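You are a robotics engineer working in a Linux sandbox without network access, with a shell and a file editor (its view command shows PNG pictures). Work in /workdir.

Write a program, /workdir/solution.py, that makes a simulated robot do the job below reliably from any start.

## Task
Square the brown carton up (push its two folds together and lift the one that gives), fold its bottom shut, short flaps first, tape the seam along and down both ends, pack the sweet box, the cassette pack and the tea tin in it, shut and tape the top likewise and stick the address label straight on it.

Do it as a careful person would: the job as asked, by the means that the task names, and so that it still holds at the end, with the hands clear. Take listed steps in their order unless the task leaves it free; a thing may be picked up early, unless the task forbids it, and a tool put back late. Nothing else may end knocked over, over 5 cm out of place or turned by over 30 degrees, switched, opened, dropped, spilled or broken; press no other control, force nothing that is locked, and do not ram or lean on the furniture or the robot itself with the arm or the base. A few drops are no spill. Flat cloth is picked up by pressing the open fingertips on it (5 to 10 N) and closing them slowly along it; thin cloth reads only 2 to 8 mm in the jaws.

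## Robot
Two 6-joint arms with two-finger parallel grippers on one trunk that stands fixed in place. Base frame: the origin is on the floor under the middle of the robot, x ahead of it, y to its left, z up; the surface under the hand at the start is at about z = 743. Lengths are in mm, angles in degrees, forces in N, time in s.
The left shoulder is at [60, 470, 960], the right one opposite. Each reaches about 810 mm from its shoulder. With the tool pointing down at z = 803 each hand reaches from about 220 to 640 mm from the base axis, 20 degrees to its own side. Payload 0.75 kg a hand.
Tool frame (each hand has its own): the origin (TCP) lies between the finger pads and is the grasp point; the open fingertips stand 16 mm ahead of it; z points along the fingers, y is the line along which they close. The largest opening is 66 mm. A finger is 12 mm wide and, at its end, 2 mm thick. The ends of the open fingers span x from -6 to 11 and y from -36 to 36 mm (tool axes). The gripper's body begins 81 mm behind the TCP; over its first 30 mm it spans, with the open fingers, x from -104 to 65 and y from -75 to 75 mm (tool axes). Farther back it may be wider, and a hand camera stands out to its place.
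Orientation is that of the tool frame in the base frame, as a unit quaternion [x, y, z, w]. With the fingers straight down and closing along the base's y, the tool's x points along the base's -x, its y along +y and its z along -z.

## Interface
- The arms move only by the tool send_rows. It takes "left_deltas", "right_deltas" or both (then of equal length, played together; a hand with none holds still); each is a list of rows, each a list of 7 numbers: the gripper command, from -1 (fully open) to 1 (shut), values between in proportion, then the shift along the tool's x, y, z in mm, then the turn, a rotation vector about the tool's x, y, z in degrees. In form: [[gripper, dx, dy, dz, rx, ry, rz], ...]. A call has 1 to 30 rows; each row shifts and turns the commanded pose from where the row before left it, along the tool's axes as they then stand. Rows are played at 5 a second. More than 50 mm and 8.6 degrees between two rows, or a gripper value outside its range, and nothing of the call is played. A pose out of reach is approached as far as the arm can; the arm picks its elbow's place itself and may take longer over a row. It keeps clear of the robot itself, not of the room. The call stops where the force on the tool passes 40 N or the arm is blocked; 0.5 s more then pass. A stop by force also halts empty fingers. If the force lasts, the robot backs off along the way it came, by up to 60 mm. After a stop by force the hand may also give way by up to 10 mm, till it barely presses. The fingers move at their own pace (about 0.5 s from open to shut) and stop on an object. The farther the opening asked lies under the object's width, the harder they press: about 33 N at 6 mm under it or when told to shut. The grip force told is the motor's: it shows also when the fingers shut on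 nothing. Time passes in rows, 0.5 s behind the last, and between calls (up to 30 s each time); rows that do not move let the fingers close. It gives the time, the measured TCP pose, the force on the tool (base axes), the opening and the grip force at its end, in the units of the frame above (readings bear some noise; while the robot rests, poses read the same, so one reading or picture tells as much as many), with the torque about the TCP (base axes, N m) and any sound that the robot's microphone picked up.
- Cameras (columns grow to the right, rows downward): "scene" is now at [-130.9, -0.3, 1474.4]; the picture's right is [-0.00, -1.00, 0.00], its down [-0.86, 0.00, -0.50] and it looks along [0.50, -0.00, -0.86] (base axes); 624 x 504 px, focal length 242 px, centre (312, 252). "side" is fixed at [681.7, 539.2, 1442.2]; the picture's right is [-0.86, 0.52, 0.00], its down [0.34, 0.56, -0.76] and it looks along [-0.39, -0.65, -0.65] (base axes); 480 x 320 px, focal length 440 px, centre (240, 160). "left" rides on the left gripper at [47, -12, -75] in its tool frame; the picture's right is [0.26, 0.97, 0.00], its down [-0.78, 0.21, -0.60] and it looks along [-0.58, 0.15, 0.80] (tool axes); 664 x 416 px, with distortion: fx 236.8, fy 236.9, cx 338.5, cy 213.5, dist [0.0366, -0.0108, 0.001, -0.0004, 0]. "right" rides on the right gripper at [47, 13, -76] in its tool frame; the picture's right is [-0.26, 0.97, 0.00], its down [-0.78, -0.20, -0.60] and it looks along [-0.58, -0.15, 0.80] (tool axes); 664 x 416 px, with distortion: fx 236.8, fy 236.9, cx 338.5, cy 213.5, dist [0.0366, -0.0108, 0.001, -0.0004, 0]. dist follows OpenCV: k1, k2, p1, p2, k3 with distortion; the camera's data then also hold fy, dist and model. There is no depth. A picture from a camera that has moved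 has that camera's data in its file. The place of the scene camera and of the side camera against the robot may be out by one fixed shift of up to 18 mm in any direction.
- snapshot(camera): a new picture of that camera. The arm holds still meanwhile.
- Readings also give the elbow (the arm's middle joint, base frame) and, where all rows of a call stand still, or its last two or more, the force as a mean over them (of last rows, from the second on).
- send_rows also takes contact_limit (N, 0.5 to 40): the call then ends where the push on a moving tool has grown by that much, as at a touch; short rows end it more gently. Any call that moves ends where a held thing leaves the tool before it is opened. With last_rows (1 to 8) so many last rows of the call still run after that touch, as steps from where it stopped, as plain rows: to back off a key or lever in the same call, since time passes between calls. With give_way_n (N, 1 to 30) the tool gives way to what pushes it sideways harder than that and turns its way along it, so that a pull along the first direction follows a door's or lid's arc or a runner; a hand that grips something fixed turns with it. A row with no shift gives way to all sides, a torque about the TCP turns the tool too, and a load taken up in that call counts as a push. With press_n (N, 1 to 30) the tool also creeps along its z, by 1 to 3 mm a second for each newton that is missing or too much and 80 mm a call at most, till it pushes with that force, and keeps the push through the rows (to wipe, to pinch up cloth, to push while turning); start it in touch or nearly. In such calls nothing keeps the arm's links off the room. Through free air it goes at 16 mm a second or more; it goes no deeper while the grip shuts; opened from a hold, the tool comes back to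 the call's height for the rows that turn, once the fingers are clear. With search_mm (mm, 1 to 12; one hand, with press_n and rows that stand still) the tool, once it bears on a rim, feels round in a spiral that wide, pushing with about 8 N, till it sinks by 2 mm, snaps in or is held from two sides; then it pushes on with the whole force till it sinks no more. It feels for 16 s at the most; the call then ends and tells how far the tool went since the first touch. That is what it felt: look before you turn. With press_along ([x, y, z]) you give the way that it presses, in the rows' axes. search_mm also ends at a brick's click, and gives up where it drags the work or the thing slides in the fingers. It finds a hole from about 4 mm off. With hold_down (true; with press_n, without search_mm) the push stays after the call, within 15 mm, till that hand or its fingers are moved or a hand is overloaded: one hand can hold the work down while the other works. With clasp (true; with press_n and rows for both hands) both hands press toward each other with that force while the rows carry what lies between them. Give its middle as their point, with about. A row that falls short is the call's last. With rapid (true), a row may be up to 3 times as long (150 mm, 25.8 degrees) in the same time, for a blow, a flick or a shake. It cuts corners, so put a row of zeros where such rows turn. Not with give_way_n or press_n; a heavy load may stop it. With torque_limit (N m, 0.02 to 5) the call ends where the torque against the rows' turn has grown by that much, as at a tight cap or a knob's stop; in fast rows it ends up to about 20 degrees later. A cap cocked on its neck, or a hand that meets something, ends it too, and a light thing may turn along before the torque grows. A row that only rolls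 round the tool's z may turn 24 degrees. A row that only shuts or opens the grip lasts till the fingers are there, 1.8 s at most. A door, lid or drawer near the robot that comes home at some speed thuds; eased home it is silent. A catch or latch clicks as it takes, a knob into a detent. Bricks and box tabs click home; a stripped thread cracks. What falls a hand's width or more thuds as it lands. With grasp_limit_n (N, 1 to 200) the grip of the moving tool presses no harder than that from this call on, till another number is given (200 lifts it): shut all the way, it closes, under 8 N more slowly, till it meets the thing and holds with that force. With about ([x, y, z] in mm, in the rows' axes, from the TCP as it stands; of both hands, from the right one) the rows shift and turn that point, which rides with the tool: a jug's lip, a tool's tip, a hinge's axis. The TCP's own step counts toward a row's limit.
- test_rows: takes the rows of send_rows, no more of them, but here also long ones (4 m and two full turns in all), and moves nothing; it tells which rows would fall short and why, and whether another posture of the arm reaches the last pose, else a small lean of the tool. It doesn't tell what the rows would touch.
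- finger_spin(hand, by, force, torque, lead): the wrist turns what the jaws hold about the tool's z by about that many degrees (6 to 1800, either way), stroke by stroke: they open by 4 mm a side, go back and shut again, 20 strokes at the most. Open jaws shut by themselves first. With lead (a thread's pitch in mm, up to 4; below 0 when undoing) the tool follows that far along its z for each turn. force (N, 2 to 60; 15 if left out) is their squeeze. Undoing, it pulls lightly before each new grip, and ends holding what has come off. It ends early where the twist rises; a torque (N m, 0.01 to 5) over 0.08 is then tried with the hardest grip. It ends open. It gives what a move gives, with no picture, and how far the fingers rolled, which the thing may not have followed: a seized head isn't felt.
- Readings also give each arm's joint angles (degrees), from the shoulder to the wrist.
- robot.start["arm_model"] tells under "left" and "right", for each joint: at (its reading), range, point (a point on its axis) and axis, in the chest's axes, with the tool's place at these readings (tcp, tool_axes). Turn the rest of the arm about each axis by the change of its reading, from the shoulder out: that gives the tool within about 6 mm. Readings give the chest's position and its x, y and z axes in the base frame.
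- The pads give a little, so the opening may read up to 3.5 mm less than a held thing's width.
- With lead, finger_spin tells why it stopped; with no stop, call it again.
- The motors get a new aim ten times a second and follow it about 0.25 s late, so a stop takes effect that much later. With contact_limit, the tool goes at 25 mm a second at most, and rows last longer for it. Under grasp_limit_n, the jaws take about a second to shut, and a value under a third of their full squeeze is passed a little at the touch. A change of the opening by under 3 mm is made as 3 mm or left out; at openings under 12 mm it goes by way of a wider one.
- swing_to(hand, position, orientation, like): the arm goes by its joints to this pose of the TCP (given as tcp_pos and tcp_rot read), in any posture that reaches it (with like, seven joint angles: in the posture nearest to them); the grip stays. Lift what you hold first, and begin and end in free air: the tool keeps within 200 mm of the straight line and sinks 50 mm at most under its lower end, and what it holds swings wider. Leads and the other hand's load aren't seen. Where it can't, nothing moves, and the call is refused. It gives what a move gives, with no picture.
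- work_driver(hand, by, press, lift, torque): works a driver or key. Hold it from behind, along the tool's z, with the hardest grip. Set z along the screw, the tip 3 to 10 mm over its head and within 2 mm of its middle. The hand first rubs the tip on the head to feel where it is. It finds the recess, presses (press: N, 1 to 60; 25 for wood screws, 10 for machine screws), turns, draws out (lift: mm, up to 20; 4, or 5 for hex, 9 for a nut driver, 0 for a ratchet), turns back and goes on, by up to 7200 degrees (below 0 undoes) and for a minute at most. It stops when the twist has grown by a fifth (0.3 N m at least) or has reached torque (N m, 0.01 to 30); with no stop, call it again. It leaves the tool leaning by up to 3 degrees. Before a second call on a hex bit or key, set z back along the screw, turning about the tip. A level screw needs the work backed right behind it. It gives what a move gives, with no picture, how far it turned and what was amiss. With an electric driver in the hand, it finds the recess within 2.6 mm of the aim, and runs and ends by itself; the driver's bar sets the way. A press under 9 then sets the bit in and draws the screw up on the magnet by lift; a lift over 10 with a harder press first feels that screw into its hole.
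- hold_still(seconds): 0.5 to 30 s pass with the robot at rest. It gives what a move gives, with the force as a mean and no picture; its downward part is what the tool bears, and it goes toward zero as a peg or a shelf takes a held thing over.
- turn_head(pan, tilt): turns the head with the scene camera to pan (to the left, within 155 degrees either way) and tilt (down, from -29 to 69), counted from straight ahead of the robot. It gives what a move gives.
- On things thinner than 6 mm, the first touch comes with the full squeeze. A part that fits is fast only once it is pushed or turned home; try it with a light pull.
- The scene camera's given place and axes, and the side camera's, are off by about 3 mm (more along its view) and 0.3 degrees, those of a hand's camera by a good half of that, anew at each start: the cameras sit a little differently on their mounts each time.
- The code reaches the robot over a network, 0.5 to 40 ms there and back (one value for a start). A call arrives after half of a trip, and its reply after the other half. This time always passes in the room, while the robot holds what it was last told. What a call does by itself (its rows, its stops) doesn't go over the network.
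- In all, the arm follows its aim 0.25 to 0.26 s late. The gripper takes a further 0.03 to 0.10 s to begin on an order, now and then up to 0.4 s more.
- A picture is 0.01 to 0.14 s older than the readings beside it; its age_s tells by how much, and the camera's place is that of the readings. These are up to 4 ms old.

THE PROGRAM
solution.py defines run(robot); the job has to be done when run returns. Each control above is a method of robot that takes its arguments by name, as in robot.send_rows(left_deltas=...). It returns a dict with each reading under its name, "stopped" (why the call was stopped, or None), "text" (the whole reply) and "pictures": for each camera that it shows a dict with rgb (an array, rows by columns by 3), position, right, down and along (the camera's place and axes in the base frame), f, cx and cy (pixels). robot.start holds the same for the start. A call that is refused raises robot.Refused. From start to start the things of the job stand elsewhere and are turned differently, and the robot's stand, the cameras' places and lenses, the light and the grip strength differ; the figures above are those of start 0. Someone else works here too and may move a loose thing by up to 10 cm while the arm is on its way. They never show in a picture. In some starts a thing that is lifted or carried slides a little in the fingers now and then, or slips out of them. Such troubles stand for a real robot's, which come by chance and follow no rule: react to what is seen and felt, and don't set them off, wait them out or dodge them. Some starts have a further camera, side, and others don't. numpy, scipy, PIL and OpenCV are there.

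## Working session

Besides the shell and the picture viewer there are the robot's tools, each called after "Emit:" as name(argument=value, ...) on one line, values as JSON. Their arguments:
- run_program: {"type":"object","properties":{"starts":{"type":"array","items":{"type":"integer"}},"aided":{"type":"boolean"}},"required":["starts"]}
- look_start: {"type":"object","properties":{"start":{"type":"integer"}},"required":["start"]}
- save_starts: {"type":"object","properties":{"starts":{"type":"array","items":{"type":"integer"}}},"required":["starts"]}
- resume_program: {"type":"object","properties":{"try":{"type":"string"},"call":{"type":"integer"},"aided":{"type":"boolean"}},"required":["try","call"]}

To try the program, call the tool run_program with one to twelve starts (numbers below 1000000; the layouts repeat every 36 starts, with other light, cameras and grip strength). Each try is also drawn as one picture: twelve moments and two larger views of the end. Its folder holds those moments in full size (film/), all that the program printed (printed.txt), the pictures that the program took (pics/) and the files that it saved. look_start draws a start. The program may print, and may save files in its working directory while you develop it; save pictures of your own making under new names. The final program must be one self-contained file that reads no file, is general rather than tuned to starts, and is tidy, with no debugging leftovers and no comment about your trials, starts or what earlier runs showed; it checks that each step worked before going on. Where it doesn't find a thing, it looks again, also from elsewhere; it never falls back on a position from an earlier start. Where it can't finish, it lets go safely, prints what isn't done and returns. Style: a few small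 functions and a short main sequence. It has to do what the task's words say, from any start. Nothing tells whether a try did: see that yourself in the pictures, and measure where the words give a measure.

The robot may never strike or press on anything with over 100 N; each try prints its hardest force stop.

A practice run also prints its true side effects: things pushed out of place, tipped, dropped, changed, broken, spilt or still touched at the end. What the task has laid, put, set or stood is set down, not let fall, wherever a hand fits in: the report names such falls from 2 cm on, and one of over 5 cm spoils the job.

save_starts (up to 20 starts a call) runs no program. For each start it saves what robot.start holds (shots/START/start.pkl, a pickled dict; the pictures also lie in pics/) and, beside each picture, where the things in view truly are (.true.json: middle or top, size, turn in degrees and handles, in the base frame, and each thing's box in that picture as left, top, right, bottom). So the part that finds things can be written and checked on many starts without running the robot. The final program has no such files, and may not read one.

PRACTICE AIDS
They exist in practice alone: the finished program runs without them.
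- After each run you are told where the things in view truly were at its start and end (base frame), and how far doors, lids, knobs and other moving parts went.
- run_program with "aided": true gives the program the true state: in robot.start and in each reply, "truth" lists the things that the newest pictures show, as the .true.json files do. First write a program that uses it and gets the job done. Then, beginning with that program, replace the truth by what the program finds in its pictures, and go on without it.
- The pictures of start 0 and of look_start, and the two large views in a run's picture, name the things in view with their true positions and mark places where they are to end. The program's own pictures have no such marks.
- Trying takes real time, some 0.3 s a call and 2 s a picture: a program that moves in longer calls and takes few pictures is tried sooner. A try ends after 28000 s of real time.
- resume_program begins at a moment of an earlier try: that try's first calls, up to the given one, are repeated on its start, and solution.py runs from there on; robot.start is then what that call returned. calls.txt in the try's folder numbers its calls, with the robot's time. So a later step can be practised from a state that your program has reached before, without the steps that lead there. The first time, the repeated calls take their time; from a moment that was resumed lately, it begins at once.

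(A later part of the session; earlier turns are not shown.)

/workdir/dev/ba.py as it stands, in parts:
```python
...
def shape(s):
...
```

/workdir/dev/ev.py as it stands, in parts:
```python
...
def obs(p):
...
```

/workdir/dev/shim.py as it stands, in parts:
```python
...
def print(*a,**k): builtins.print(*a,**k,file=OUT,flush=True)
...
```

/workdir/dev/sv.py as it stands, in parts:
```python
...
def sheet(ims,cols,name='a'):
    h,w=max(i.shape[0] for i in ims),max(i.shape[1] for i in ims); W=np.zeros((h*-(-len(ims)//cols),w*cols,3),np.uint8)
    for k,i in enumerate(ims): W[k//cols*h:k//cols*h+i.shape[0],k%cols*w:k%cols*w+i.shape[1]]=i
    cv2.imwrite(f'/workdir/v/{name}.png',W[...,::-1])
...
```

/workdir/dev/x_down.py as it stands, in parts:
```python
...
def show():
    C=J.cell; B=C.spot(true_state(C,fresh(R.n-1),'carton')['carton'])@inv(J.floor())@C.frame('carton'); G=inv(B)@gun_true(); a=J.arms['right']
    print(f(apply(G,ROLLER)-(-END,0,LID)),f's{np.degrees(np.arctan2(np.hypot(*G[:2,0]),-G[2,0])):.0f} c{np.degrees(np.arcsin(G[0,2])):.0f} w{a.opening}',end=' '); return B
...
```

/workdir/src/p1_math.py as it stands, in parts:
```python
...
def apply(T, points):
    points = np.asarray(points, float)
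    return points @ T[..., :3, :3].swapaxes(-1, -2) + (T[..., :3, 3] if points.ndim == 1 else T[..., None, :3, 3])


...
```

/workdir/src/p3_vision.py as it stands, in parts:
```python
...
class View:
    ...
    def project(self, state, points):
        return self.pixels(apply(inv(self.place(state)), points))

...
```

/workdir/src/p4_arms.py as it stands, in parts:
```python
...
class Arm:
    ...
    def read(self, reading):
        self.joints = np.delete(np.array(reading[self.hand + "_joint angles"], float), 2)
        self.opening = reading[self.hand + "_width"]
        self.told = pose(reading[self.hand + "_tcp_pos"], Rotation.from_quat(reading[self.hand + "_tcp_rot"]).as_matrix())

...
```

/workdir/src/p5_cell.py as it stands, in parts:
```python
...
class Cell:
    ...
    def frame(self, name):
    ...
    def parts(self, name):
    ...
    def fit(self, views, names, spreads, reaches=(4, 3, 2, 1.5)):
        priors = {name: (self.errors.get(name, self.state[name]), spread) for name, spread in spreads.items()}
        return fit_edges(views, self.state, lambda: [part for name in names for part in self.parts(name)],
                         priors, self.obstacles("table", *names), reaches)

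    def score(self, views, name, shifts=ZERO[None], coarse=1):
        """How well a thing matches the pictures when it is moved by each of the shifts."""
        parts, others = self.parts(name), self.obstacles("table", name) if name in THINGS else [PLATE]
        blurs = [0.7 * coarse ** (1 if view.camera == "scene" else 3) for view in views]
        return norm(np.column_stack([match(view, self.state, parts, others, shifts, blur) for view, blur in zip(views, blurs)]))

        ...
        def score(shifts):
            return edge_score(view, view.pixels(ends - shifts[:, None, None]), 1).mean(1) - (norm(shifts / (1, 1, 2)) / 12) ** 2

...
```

```bash
cd /workdir && sed -n 8,28p src/p5_cell.py; cat dev/ev.py; cat /tmp/x.py; cat dev/harness.py; ls runs | tail -20
```

```text
ANYWHERE = (480, -200), (300, 660)
REGIONS = {"sweet box": (*ANYWHERE, range(0, 180, 10)), "cassette pack": (*ANYWHERE, range(0, 180, 10)), "tea tin": (*ANYWHERE, [0]),
           "tape gun": (*ANYWHERE, range(-180, 180, 8)), "feeder": (*ANYWHERE, range(-180, 1, 12)),
           "carton": ((450, -130), (220, 320), range(-135, -40, 3)), "leaflet": ((740, -250), (170, 350), range(-125, -55, 3)),
           "table": ((580, -230), (140, 330), range(-116, -64, 2))}
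THINGS = [name for name in REGIONS if name != "table"]
UNSEEN = [block(pose((520, 0, 750), rot(Y * 36)), (0, -900, 0), (200, 300, 335)), block(pose(), (0, -2000, 0), (2000, 2000, 830))]


def grid(x, y, step):
    """Level shifts of up to so much either way."""
    return np.array([(*place, 0) for place in itertools.product(*(np.arange(-(r // step), r // step + 1) * step for r in (x, y)))], float)


class Cell:
    """The table and the things on it. Their state is x, y, turn and height; that of the arms and cameras is their error."""

    def __init__(self, robot):
        self.robot = robot
        self.errors = {name: np.zeros(6) for name in ("left", "right", "left camera", "right camera", "scene camera")}
        self.state = {name: np.zeros(6) for name in self.errors}
exec(open('/workdir/dev/sv.py').read())
import copy
def obs(p):
    if not p.endswith('pkl'): r,n=p.split('/'); p=glob.glob(f'/workdir/runs/{r.replace("_","_start")}/obs{int(n):03d}.pkl')[0]
    o=pickle.load(open(p,'rb')); o['id']=p.split('/')[-2].replace('start','')+'/'+str(int(p[-7:-4]))
    if o['kind']=='survey': return o,None,None
    C=cell(0); b=copy.deepcopy(o['before']); C.state.update(b.pop('state')); C.__dict__.update(b); C.toppled={k:90 if v is True else v for k,v in C.toppled.items()}
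    if 'lower' in b:
        C.flipped=b['lower']>0; C.taped=o['step'] in(11,20,21) or o['step']==12 and not C.flipped
        if C.taped or C.flipped: C.state['square'][0]=90
    if o['kind']=='held': o['loads'][o['hand']]=(o['name'],GUN_HELD if o['name']=='tape gun' else o['grip'])
    for h,(n,g) in o['loads'].items(): C.arms[h].load=load_of(n,g) if n else NO_LOAD
    V=[View(c,dict(p,rgb=cv2.imdecode(p['rgb'],1)),j,w) for c,p,j,w in o['views']]
    for h in SIDE: C.arms[h].joints=V[0].joints[h]; C.arms[h].opening=V[0].widths[h]
    return o,C,V
def allobs(pat,kind,names=None):
    for p in sorted(glob.glob(f'/workdir/runs/{pat}*/obs*.pkl')):
        o=pickle.load(open(p,'rb'))
        if o['kind']==kind and (not names or o['name'] in names) and len(o['true']): yield obs(p)
def errs(C,o): return {k:C.state[k]-v for k,v in o['true'].items()}
def why(C,hand,paths,parts,load=NO_LOAD,top=4):
    out=[]
    for i,path in enumerate(paths):
        k,Q=C.arms.rate(hand,path,parts,load); aims=[a for l in path.values() for a in l]; m,r=arm_balls(hand,Q,max(a.width or 0 for a in aims),load.balls); D=distance(m,parts)-r-5
        L=np.minimum(Q-LOWEST,HIGHEST-Q); c={f'q{L.min(0).argmin()+1}@{L.min(1).argmin()}/{len(Q)}':L.min(),f'ball{D.min(0).argmin()}{f(m.reshape(-1,3)[D.argmin()])}':D.min()/2,'low':(m[...,2]-r)[:,:BODY_BALLS].min()-C.state['table'][3],'swing':(90-abs(np.diff(Q[:,3],prepend=Q[0,3])).max())/5,'q5~0':abs(Q[:,4]).min()-5}
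        out.append((k,f'#{i}:'+' '.join(f'{n}={v:.0f}' for n,v in c.items() if v<6)))
    return ' | '.join(s for k,s in sorted(out,reverse=True)[:top])
def layout(s):
    C=cell(s); S=pickle.load(open(f'/workdir/dev/st/L{s}.pkl','rb')); C.state.update(S); C.wood=BROWN; return C

def drop(job,rest,roll):
    C,A=job.cell,job.arms
    job.attempt(SIDE,job.pick,'right','tape gun',GUN_GRIP)
    job.reach('right',[{'at':[Aim(C.spot((x,-540,yaw,h))@turn(Y*p)@turn(X*roll)@GUN_HELD)]} for h,p in ((80,10),(110,25),(140,45)) for x in (470,420) for yaw in (0,-25,25)],['tape gun'])
    A['right'].load=NO_LOAD; A.grip('right',66); A.wait(1); job.let_go2(['right']); job.recover('tape gun',['right'])
Job.let_go2=_lg
def _seq(job):
    yield 'a',job.cell.survey
    P=Plan(job.cell)
    for roll in (90,-90,170,120):
        yield 'd',drop,job,P.gun,roll
        yield 's',job.shove_gun,P.gun
import base64,copy
STAMP=[0]; LOG=[]; VIEWS=[]
def fresh(n0): return {k:t for k,t in R.T.items() if t['n']>n0}
def cstate(C): return dict(state=copy.deepcopy(C.state),**{k:copy.deepcopy(v) for k,v in C.__dict__.items() if k not in('state','arms','robot','views')})
_snap=Cell.snap
def snap(C,c):
    v=_snap(C,c); VIEWS.append((c,dict(v.picture,rgb=cv2.imencode('.jpg',v.rgb,[1,96,cv2.IMWRITE_JPEG_SAMPLING_FACTOR,0x111111])[1]),v.joints,v.widths)); return v
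Cell.snap=snap
def loads(C): return {h:(C.arms[h].load.name,C.arms[h].load.grip) for h in SIDE}
def keep(**k): LOG.append(0); pickle.dump(dict(k,views=VIEWS[:],step=STAMP[0],call=R.n,loads=loads(J.cell)),open(f'obs{len(LOG):03d}.pkl','wb')); VIEWS.clear()
_loc,_held,_sur=Cell.locate,Cell.locate_held,Cell.survey
def survey(C):
    _sur(C); keep(kind='survey',T=R.T,after=cstate(C))
    E={n:[(C.state[k]-v)[:3] for k,v in true_state(C,R.T,n).items() if k==n] for n in THINGS}
    print(' dz',f(C.state['table'][3]-R.T['sweet box']['foot_top_z'][0],1),*[n[:4]+f(e) for n,e in E.items() if np.abs(e).max(initial=0)>3.5])
def locate(C,n,*h,**k):
    n0=R.n; VIEWS.clear(); before=cstate(C); trouble=None; out=None
    try: out=_loc(C,n,*h,**k)
    except Failed as e: trouble=e
    T=fresh(n0); ts=true_state(C,T,n) if T else {}; keep(kind='locate',name=n,kw=k,before=before,after=cstate(C),T=T,true=ts)
    E={k:C.state[k]-v for k,v in ts.items()}; bad=any(abs(e[:2 if n=='tea tin' else 4]).max()>(20 if k=='flaps' else 12) for k,e in E.items() if not(k=='flaps' and C.taped)); mv=norm(C.state[n][:2]-before['state'][n][:2])
    if mv>25: print(f'[o{len(LOG)} {n[:4]} moved {mv:.0f}]',end=' ')
    if VERB or bad or trouble: print(f'  o{len(LOG)}',n[:5],*[f(v[:3] if k==n else v) for k,v in ts.items()],*(['err',*map(f,E.values())] if bad and TRUTH<2 else []),trouble or '')
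    if TRUTH>1 or TRUTH and (bad or trouble): C.state.update(ts)
    elif trouble: raise trouble
    return out
def held(C,h):
    n,g=C.arms[h].load[:2]; n0=R.n; VIEWS.clear(); before=cstate(C); _held(C,h); G=C.arms[h].load.grip; T=fresh(n0); t=true_grip(C,T,h,n,G); keep(kind='held',name=n,hand=h,grip=g,got=G,before=before,T=T,true=t)
    p=ROLLER if n=='tape gun' else UP*20; e=apply(inv(G),p)-apply(inv(t),p); d=apply(inv(G),p)-apply(inv(g),p)
    if norm(e)>9 or norm(d)>12: print(f'  o{len(LOG)} held',n[:5],'slid',f(d),'err',f(e),end=' ')
Cell.locate,Cell.locate_held,Cell.survey=locate,held,survey
_rec=Job.recover
def recover(J,n,h):
    C=J.cell; n0=R.n; VIEWS.clear(); before=cstate(C)
    try: _rec(J,n,h)
    finally: T=fresh(n0); t=T.get(TN.get(n,n),{}); keep(kind='seek',name=n,before=before,T=T,true={}); print(f'  o{len(LOG)} sought',n[:5],f(C.state[n]),C.toppled.get(n),*[t.get(k,'') for k in('centre','yaw','tilt')])
Job.recover=recover
_sk=Cell.seek
def seek(C,V,n): s=_sk(C,V,n); print(f'[seek {s:.2f}',C.toppled[n],end='] '); return s
Cell.seek=seek
_ro=Cell.rolled
def rolled(C,fl):
    n0=R.n; VIEWS.clear(); before=cstate(C); ok=_ro(C,fl); T=fresh(n0); ts=true_state(C,T,'carton'); keep(kind='locate',name='carton',kw={},before=before,after=cstate(C),T=T,true=ts)
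    print('r'+f((C.state['carton']-before['state']['carton'])[:3])+'!'*(not ok),end=' '); return ok
Cell.rolled=rolled
_tg=Cell.tape_gaps
def tg(C):
    g=_tg(C)
    if len(g): print('[gaps',len(g),f(g[[0,-1]]-END),end='] ')
    return g
Cell.tape_gaps=tg
_tf=Cell.track_flaps
def tf(C,V,b):
    a=C.state['flaps'].copy(); _tf(C,V,b)
    if np.abs(a-C.state['flaps']).max()>15: print('[flaps',f(a),f(C.state['flaps']),end='] ')
Cell.track_flaps=tf
def mark(J,*tag):
    x=[R.T.get('left wall',{}).get('now')]; a=J.arms['right']
    if a.load.name=='tape gun':
        g=true_grip(J.cell,R.T,'right','tape gun',a.load.grip); C=J.cell; B=C.spot(true_state(C,fresh(R.n-1),'carton')['carton'])@inv(J.floor())@C.frame('carton'); x=['rol',f(apply(inv(B)@a.tool@inv(g),ROLLER)-UP*LID),R.T['red tape gun']['tilt'],f(g[:3,3]),a.opening]
    print(' m',*tag,R.n,*[f(R.last[h+'_wrist_force'])+f((J.arms[h].tool-J.arms[h].aim)[:3,3]) for h in SIDE],*x)
Job.mark=mark
_gr=Job.ground
def ground(J,P):
    Q=_gr(J,P); print('g'+f([(Q[h]['feel'][0].T-P[h]['feel'][0].T)[2,3] for h in P]),end=' '); return Q
Job.ground=ground
_lg=Job.let_go
def let_go(J,hs):
    import sys; e=sys.exc_info()[1]; print('FAILED',str(e)[:70],*[fr.name for fr in traceback.extract_tb(e.__traceback__)][1:4]); J.cell.snap('scene'); FAILS.append(0)
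    if len(FAILS)>MAXF: raise KeyError('too many failures')
    _lg(J,hs)
Job.let_go=let_go; FAILS=[]
_call=Arms.call; JL=[]
def call(A,c,**k):
    r=_call(A,c,**k)
    for h in SIDE:
        a=A[h]
        if h+'_deltas' in k: JL.append((h,R.n,STAMP[0],a.load.weight,norm(a.force),a.sent,a.joints,a.meant,a.way,False))
    return r
Arms.call=call
_le=Arms.learn
def learn(A,*hs):
    for h in hs: a=A[h]; JL.append((h,R.n,STAMP[0],a.load.weight,norm(a.force),a.sent,a.joints,a.meant,a.way,True))
    _le(A,*hs)
Arms.learn=learn
_fo=Arms.follow
def follow(A,paths,**legs):
    for k,v in legs.items():
        if STAMP[0] in FILM:
            P={h:p[k] for h,p in paths.items() if k in p}; n=len([*P.values()][0])
            for i in range(0,n,EVERY):
                A.move(v,**{h:p[i:i+EVERY] for h,p in P.items()}); n0=R.n; R.snapshot(camera='side' if SIDECAM else 'scene'); A['right'].load.name or print(*map(f,true_state(J.cell,fresh(n0),'carton').values()),end=''); mark(J,k,i)
            if k=='near': A.learn(*P)
            continue
        _fo(A,paths,**{k:v})
        if STAMP[0] in MARK: mark(J,k)
Arms.follow=follow
_Plan=Plan
def Plan(C):
    global PLAN
    if CK: PLAN=_Plan.__new__(_Plan); PLAN.__dict__.update(CK['plan'],cell=C)
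    else: PLAN=_Plan(C); print(f' plan {PLAN.rating:.0f}',f(PLAN.gun),f(PLAN.square),f(PLAN.tape))
    return PLAN
_seq=sequence
def sequence(job):
    global J
    J=job; C=job.cell
    if CK:
        C.state.update(CK['cell'].pop('state')); C.__dict__.update(CK['cell']); job.__dict__.update(CK['job'])
        for h in SIDE:
            a=job.arms[h]; a.__dict__.update(CK[h]); a.load=Load(*a.load)
    for i,step in enumerate(_seq(job)):
        if CK and i<CK['i']: continue
        if i>=STOP: return
        STAMP[0]=i; print(f'{i}:{step[1].__name__}@{R.n+(CK["n"] if CK else 0)}',end=' ')
        if i: pickle.dump(dict(i=i,n=R.n+(CK['n'] if CK else 0),cell=cstate(C),job={k:v for k,v in job.__dict__.items() if k not in('cell','arms','state')},plan={k:v for k,v in PLAN.__dict__.items() if k!='cell'},**{h:{k:tuple(v) if k=='load' else v for k,v in job.arms[h].__dict__.items() if k!='state'} for h in SIDE}),open(f'ck{i}.pkl','wb'))
        yield step
_run=globals().get('run')
def run(robot):
    global R,SIDECAM
    try: robot.snapshot(camera='side'); SIDECAM=True
    except Exception: SIDECAM=False
    R=Rec(robot); R.n=int(SIDECAM); t0=time.process_time()
    try:
        if _run: _run(R)
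        else:
            for what,step,*a in sequence(Job(R)): step(*a)
    except Failed as e: print('FAILED',e,[fr.name for fr in traceback.extract_tb(e.__traceback__)][1:])
    except Exception as e: print(repr(e),[(x.name,x.lineno) for x in traceback.extract_tb(e.__traceback__)][-4:])
    R.snapshot(camera='scene'); SIDECAM and R.snapshot(camera='side'); R.turn_head(pan=150,tilt=0); R.snapshot(camera='scene')
    pickle.dump(JL,open('joints.pkl','wb')); print('cpu',round(time.process_time()-t0),'t',R.last.get('t'))
108_start9
109_start14
109_start20
109_start21
109_start22
109_start23
109_start25
109_start27
109_start29
109_start33
109_start35
109_start40
109_start9
110_start101
110_start102
111_start40
112_start9
113_start9
114_start23
114_start25
```

```bash
cd /workdir && cat dev/shim.py dev/truth.py o2 dev/ed.py
```

```text
# ---- dev only
import builtins, pickle, time, traceback
np.set_printoptions(precision=1, suppress=True, linewidth=190)
OUT=open('out.txt','w')
def print(*a,**k): builtins.print(*a,**k,file=OUT,flush=True)
class Rec:
    def __init__(s,r): s.r=r; s.start=r.start; s.Refused=r.Refused; s.T={}; s.n=0; s.last=r.start; s.pics=[]; s.note(r.start)
    def note(s,rep):
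        for t in rep.get('truth') or []: s.T[t['name'].replace('brown carton ','')]=dict(t,n=s.n)
        for l in rep['text'].split('\n'):
            if 'heard' in l or 'out of reach' in l or 'clear' in l: print(f'[{s.n}',l.replace('heard: ','')[:100],end='] ')
        if rep['stopped'] and 'held thing left' in rep['stopped']: print(f'[{s.n} left]',end=' ')
        elif rep['stopped']: print('   !!',s.n,rep['stopped'][:85],rep.get('left_wrist_force'),rep.get('right_wrist_force'))
        if 'left_width' in rep: s.last=rep
    def __getattr__(s,k):
        def f(**kw):
            s.n+=1
            try: rep=getattr(s.r,k)(**kw)
            except s.Refused as e: print(f'[{s.n} refused',str(e)[:60],end='] '); raise
            s.note(rep)
            return rep
        return f
TN={'tape gun':'red tape gun','feeder':'label feeder','carton':'brown carton'}
def f(a,d=0): return '('+' '.join(f'{x+0:.{d}f}'.replace('-0','0') if abs(x)<.5 and not d else f'{x:.{d}f}' for x in np.ravel(a))+')'
def true_state(C,T,n):
    S=C.state
    if n!='carton':
        t=T.get(TN.get(n,n))
        if t is None: return {}
        a=S[n][2]+wrap(t['yaw']-S[n][2],180 if n in GOODS else 360)*(n!='tea tin')
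        return {n:np.array([*t['centre'][:2],a,S[n][3]])}
    from scipy.optimize import least_squares
    o={}; sq=next((180-T[k]['now'] if k=='back wall' else T[k]['now'] for k in('left wall','right wall','back wall') if k in T),S['square'][0])
    e,W=('top',('back','right','front','left')) if C.flipped else ('bottom',('front','right','back','left'))
    o['square']=np.array([180-sq if C.flipped else sq]); o['flaps']=np.array([T.get(f'{k} {e} flap',{'now':a})['now'] for k,a in zip(W,S['flaps'])],float)
    keep=S['carton'],S['square']; S['square']=o['square']
    def res(p):
        S['carton']=np.array([*p,0]); r=[(p-keep[0][:3])*.003]
        for k,(w,l,h) in zip(W,carton_walls(C.frame('carton'),S['square'][0])):
            t=T.get('brown carton' if k=='front' else k+' wall')
            if t: r.append((w[:3,3]-t['centre'])[:2])
            for ee in('top','bottom'):
                t=T.get(f'{k} {ee} flap')
                if t: r.append((apply(w,UP*h*(1 if ee==e else -1))-t['pivot'])[:2]); r.append([20*np.dot(np.cross(w[:3,0],t['axis']),UP)])
        return np.concatenate(r)
    s=least_squares(res,keep[0][:3]); S['carton'],S['square']=keep; o['carton']=np.array([*s.x,0])
    if abs(s.fun).max()>5: print('   truth misfit',f(abs(s.fun).max()))
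    return o
def true_grip(C,T,h,n,g):
    t=T.get(TN.get(n,n))
    if t is None: return g
    tool=C.arms[h].tool
    if n!='tape gun':
        G=inv(g); G[:3,3]+=apply(inv(tool),t['centre'])-apply(G,UP*GOODS[n][2]/2); return inv(G)
    c,k=apply(inv(tool),[t['centre'],t['handles'][0]]); x=unit((c-k)*[1,0,1]); G=np.column_stack([x,-Y,np.cross(x,-Y)])
    y=np.degrees(np.arcsin(-(c-k)[1]/94.6))-10.7; return inv(pose(c,G@rot(UP*y))@pose(-UP*29))
#!/bin/bash
# compact logs
cd /workdir; N=${1:-$(ls -dt runs/* | head -1 | xargs basename | cut -c1-3)}
for d in $(ls -dv runs/${N}_start${2:-*}); do echo "== $(basename $d)"; python3 - $d/out.txt <<'P'
import re,sys
s=open(sys.argv[1]).read().replace('\n',' ')
s=re.sub(r'\[\d+ (rip|snap|, )+\]','',s); s=re.sub(r'( plan \S+)( \(.*?\)){3}',r'\1',s); s=re.sub(r' dz \S+','',s); s=re.sub(r' +',' ',s)
s=re.sub(r'(\d+:\w+@\d+ )+(\d+:\w+@\d+)',r'\2',s); s=re.sub(r'stopped in row|the force on the tool passed its limit|it found no way there; nothing moved','',s)
print(s[:int(__import__('os').environ.get('W',900))])
P
done; date
def sub(f,a,b):
    import glob; f=glob.glob(f'/workdir/src/p{f}*')[0] if isinstance(f,int) else f
    s=open(f).read(); assert a in s,(f,a[:80]); open(f,'w').write(s.replace(a,b))
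def cut(f,a,b,new):
    import glob; f=glob.glob(f'/workdir/src/p{f}*')[0] if isinstance(f,int) else f
    s=open(f).read(); i=s.index(a); j=len(s) if b is None else s.index(b,i+1); open(f,'w').write(s[:i]+new+s[j:])
```

```bash
cd /workdir && cp -r src bak/src114 && cat dev/sv.py && cat dev/obm.py && ls runs/114_start23 runs/114_start25 && cat runs/114_start23/out.txt | cut -c1-1500; grep -l sought runs/*/out.txt | xargs grep -h "sought tape" | cut -c1-200 | tail; grep -l "sought tape" runs/*/out.txt
```

```text
import sys; sys.excepthook=lambda t,e,b:print(t.__name__,e,[(x.filename[-12:],x.lineno) for x in __import__("traceback").extract_tb(b,99)][-4:])
import sys,pickle,glob,time
for f in sorted(glob.glob('/workdir/src/p[1-9]*.py')): exec(compile(open(f).read(),f,'exec'))
np.set_printoptions(precision=1,suppress=True,linewidth=200)
def load(s):
    L,T=pickle.load(open(sorted(glob.glob(f'/workdir/runs/07[5-9]_start{s}/log.pkl'))[-1],'rb'))
    return [View(c,dict(p,rgb=cv2.imdecode(p['rgb'],1)),j,w) for c,p,j,w in L],T
def show(view,state,parts,sc=1,crop=None,others=()):
    im=cv2.resize(view.rgb,None,fx=sc,fy=sc,interpolation=cv2.INTER_CUBIC)
    uv=view.project(state,stroke_ends(parts,*seen_strokes(view,state,parts,others)))
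    for a,b in (uv+.5)*sc-.5: cv2.line(im,tuple(((a*.7+b*.3)*16).astype(int).tolist()),tuple(((a*.3+b*.7)*16).astype(int).tolist()),(0,255,0),1,cv2.LINE_AA,4)
    return im if crop is None else im[int(crop[1]*sc):int(crop[3]*sc),int(crop[0]*sc):int(crop[2]*sc)]
def sheet(ims,cols,name='a'):
    h,w=max(i.shape[0] for i in ims),max(i.shape[1] for i in ims); W=np.zeros((h*-(-len(ims)//cols),w*cols,3),np.uint8)
    for k,i in enumerate(ims): W[k//cols*h:k//cols*h+i.shape[0],k%cols*w:k%cols*w+i.shape[1]]=i
    cv2.imwrite(f'/workdir/v/{name}.png',W[...,::-1])
TN={'tape gun':'red tape gun','feeder':'label feeder','carton':'brown carton'}
def tru(T,n):
    t=T.get(TN.get(n,n))
    if t is None: return np.full(3,np.nan)
    return np.array([*(np.array(t['centre']))[:2],t['yaw']])
def err(C,T,n): e=C.state[n][:3]-tru(T,n); e[2]=wrap(e[2],180 if n in GOODS else 360)*(n!='tea tin'); return e
def f(a,d=0): return '('+' '.join(f'{x:.{d}f}' for x in np.ravel(a))+')'
def cell(s):
    class Rb: start=pickle.load(open(f'/workdir/shots/{s%36}/start.pkl','rb'))
    return Cell(Rb)
# obm.py cols scale run/obs:cams ... : pictures of observations from several runs
exec(open('/workdir/dev/sv.py').read())
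ims=[]
for a in sys.argv[3:]:
    r,a=a.split('/'); n,*c=a.split(':'); d=glob.glob(f'/workdir/runs/{r.replace("_","_start")}')[0]; o=pickle.load(open(f'{d}/obs{int(n):03d}.pkl','rb'))
    for cam,p,j,w in o['views']:
        if not c or cam[0] in c[0]:
            im=cv2.imdecode(p['rgb'],1)
            if cam=='scene': im=cv2.resize(im[110:318,150:482],None,fx=2,fy=2,interpolation=cv2.INTER_CUBIC)
            im=cv2.resize(im,None,fx=float(sys.argv[2]),fy=float(sys.argv[2]),interpolation=cv2.INTER_AREA); cv2.putText(im,r+'/'+n+cam,(2,12),0,.45,(0,255,255)); ims.append(im)
sheet(ims,int(sys.argv[1]))
runs/114_start23:
calls.txt
ck1.pkl
film
film.png
joints.pkl
obs001.pkl
obs002.pkl
obs003.pkl
obs004.pkl
obs005.pkl
out.txt
pics
printed.txt
solution.py

runs/114_start25:
calls.txt
ck1.pkl
film
film.png
joints.pkl
obs001.pkl
out.txt
pics
printed.txt
solution.py
0:survey@1  dz (4.1)
 plan 7 (514 -511 18) (355 -130 -90) (410 -110 -40)
1:drop@51 [63 refused it found no way there; nothing moved] [seek 0.31 0] [seek 0.32 -90] [seek 0.31 -90] [seek 0.31 -90] [seek 0.40 -90] [seek 0.31 -90] [seek 0.39 -90] [seek 0.31 -90] [seek 0.15 0]   o3 sought tape  (518 -512 19 0) 0 [464.0, -631.0, 819.0] -53.0 90
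FAILED the tape gun is not to be found drop recover recover
  o4 tape  (437 -568 -41) err (81 56 60 0) the tape gun is not where it should be
FAILED the tape gun is not where it should be pick approach locate
[seek 0.40 90] [seek 0.44 90] [seek 0.32 -90] [seek 0.33 90] [seek 0.31 -90] [seek 0.29 -90] [seek 0.32 -90] [seek 0.37 -90] [seek 0.34 -90] [seek 0.33 -90]   o5 sought tape  (518 -512 19 0) -90 [431.0, -573.0, 782.0] -44.0 90
FAILED the tape gun is not to be found drop attempt recover
KeyError('tape gun') [('pick', 1572), ('approach', 1537), ('<lambda>', 1572), ('pick_paths', 1327)]
cpu 340 t 692.8
  o30 sought tape  (288 -727 -6 0) False [218.0, -634.0, 774.0] 67.0 175
  o36 sought tape  (288 -727 -6 0) False [206.0, -633.0, 774.0] 65.0 176
  o42 sought tape  (288 -727 -6 0) False [206.0, -633.0, 774.0] 65.0 176
  o32 sought tape  (590 -619 28 0) False [592.0, -619.0, 760.0] 28.0 0
  o36 sought tape  (577 -620 40 0) False [596.0, -638.0, 777.0] 46.0 90
  o38 sought tape  (533 -723 109 0) False [596.0, -638.0, 777.0] 46.0 90
  o8 sought tape  (249 -719 29 0) -90   
[seek 0.78 0] [seek 1.08 0]   o8 sought tape  (279 -738 354 0) 0 [277.0, -737.0, 776.0] -6.0 0
1:drop@51 [63 refused it found no way there; nothing moved] [seek 0.31 0] [seek 0.32 -90] [seek 0.31 -90] [seek 0.31 -90] [seek 0.40 -90] [seek 0.31 -90] [seek 0.39 -90] [seek 0.31 -90] [seek 0.15 0] 
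[seek 0.40 90] [seek 0.44 90] [seek 0.32 -90] [seek 0.33 90] [seek 0.31 -90] [seek 0.29 -90] [seek 0.32 -90] [seek 0.37 -90] [seek 0.34 -90] [seek 0.33 -90]   o5 sought tape  (518 -512 19 0) -90 [431.
runs/093_start15/out.txt
runs/094_start2/out.txt
runs/094_start6/out.txt
runs/107_start22/out.txt
runs/108_start9/out.txt
runs/109_start21/out.txt
runs/112_start9/out.txt
runs/113_start9/out.txt
runs/114_start23/out.txt
```

```bash
cd /workdir && cat > /tmp/g.py <<'E'
exec(open('/workdir/dev/ev.py').read())
o,C,V=obs('114_23/5')
print([v.camera for v in V], o['T']['red tape gun'])
ims=[]
C.toppled['tape gun']=-90; C.state['tape gun']=np.array([431,-573,-44,0.])
for v in V[:5]:
    c=v.project(C.state,C.frame('tape gun')[:3,3]); sc=3 if v.camera=='scene' else 1
    r=80 if v.camera=='scene' else 240
    x,y=int(np.clip(c[0],r,v.rgb.shape[1]-r)),int(np.clip(c[1],r*.75,v.rgb.shape[0]-r*.75))
    if v.camera!='left': ims.append(show(v,C.state,C.parts('tape gun'),sc,(x-r,y-r*.75,x+r,y+r*.75)))
    print(v.camera,C.score([v],'tape gun').round(2)*100)
sheet(ims,2)
E
OMP_NUM_THREADS=1 timeout 100 python3 /tmp/g.py
```

```text
['scene', 'left', 'right', 'right', 'right', 'scene', 'left', 'right', 'right', 'right', 'scene', 'left', 'right', 'right', 'right', 'scene', 'left', 'right', 'right', 'right', 'scene', 'left', 'right', 'right', 'right'] {'name': 'red tape gun', 'centre': [431.0, -573.0, 782.0], 'size': [307.0, 125.0, 58.0], 'yaw': -44.0, 'tilt': 90, 'foot_top_z': [668.0, 895.0], 'handles': [[364.0, -508.0, 764.0]], 'n': 174}
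scene [27.]
left [0.]
right [27.]
right [26.]
right [9.]
```

View /workdir/v/a.png

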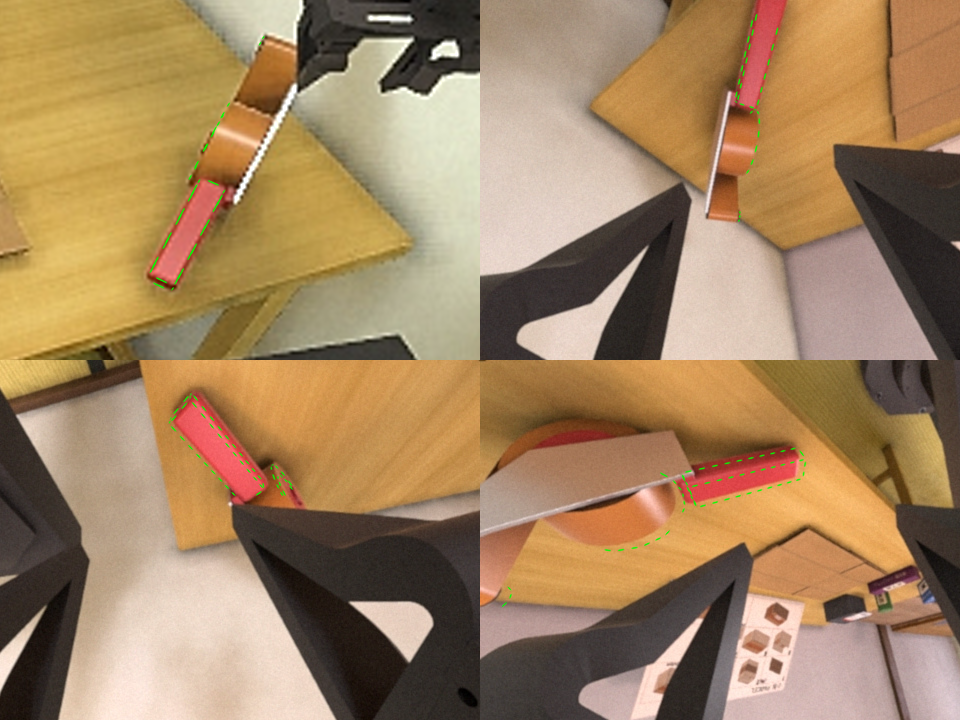

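```bash
cd /workdir && grep -c "175" runs/094_start6/out.txt runs/094_start2/out.txt runs/108_start9/out.txt; grep -l "774.0\] 67.0 175" runs/*/out.txt; cat > /tmp/g.py <<'E'
exec(open('/workdir/dev/ev.py').read())
ims=[]
for name,top in (('108_9/30',180),('109_21/36',90)):
    o,C,V=obs(name); t=o['T']['red tape gun']
    print([v.camera for v in V], t)
    C.toppled['tape gun']=top; C.state['tape gun']=np.array([*t['centre'][:2],t['yaw'],0.])
    k=0
    for v in V:
        c=v.project(C.state,C.frame('tape gun')[:3,3]); sc=3 if v.camera=='scene' else 1
        r=80 if v.camera=='scene' else 240
        x,y=int(np.clip(c[0],r,v.rgb.shape[1]-r)),int(np.clip(c[1],r*.75,v.rgb.shape[0]-r*.75))
        s=C.score([v],'tape gun')[0]
        if s>.03 and k<3: k+=1; ims.append(show(v,C.state,C.parts('tape gun'),sc,(x-r,y-r*.75,x+r,y+r*.75)))
        print(v.camera,round(s,2),end=' ')
sheet(ims,3)
E
OMP_NUM_THREADS=1 timeout 100 python3 /tmp/g.py
```

```text
runs/094_start6/out.txt:0
runs/094_start2/out.txt:0
runs/108_start9/out.txt:1
runs/108_start9/out.txt
['scene', 'right', 'right', 'scene'] {'name': 'red tape gun', 'centre': [218.0, -634.0, 774.0], 'size': [307.0, 125.0, 58.0], 'yaw': 67.0, 'tilt': 175, 'foot_top_z': [733.0, 816.0], 'handles': [[166.0, -713.0, 768.0]], 'n': 244}
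scene 0.01 right 0.0 right 0.0 scene 0.01 ['scene', 'right'] {'name': 'red tape gun', 'centre': [596.0, -638.0, 777.0], 'size': [307.0, 125.0, 58.0], 'yaw': 46.0, 'tilt': 90, 'foot_top_z': [697.0, 856.0], 'handles': [[533.0, -703.0, 749.0]], 'n': 287}
scene 0.32 right 0.37 
```

View /workdir/v/a.png

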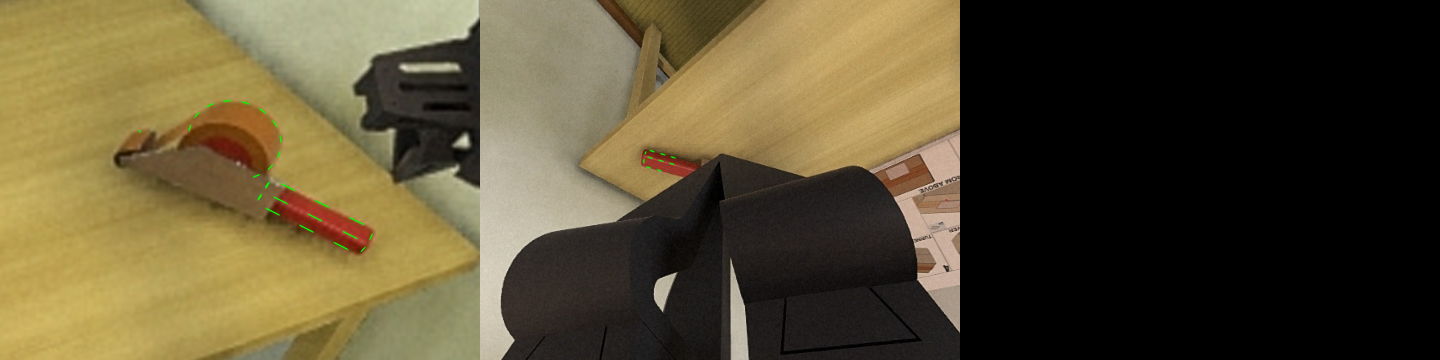

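```bash
cd /workdir && cat > /tmp/g.py <<'E'
exec(open('/workdir/dev/ev.py').read())
from scipy.optimize import least_squares
for name,top,i,pts in (('109_21/36',90,0,[(285,186),(265,220),(128,160),(150,148),(210,147)]),('114_23/5',-90,4,[(195,72),(214,114),(0,188),(120,72),(0,135)])):
    o,C,V=obs(name); t=o['T']['red tape gun']; v=V[i]
    C.toppled['tape gun']=top; C.state['tape gun']=np.array([*t['centre'][:2],t['yaw'],0.])
    c=v.project(C.state,C.frame('tape gun')[:3,3]); sc=3 if v.camera=='scene' else 1
    r=80 if v.camera=='scene' else 240
    x,y=int(np.clip(c[0],r,v.rgb.shape[1]-r)),int(np.clip(c[1],r*.75,v.rgb.shape[0]-r*.75))
    C.fit(V[:5],['tape gun'],{'tape gun':(10,10,4,3)},(12,8,4,3,2)); print(C.state['tape gun'])
    for p in pts:
        uv=np.array(p)/sc+(x-r,y-r*.75)
        print(least_squares(lambda q:v.project(C.state,apply(C.frame('tape gun'),(*q,0)))-uv,(0,0)).x)
E
OMP_NUM_THREADS=1 timeout 100 python3 /tmp/g.py
```

```text
[ 594.4 -637.6   45.5    0.2]
[-42.1  23.1]
[-45.9 -31.6]
[130.3 -45.6]
[112.7 -14.4]
[51.7 24.9]
[ 437.  -577.6  -44.1   -5.8]
[-41.1  21.4]
[-39.1 -35.9]
[102.3 -58.7]
[16.9 35.6]
[ 99.2 -11.9]
```

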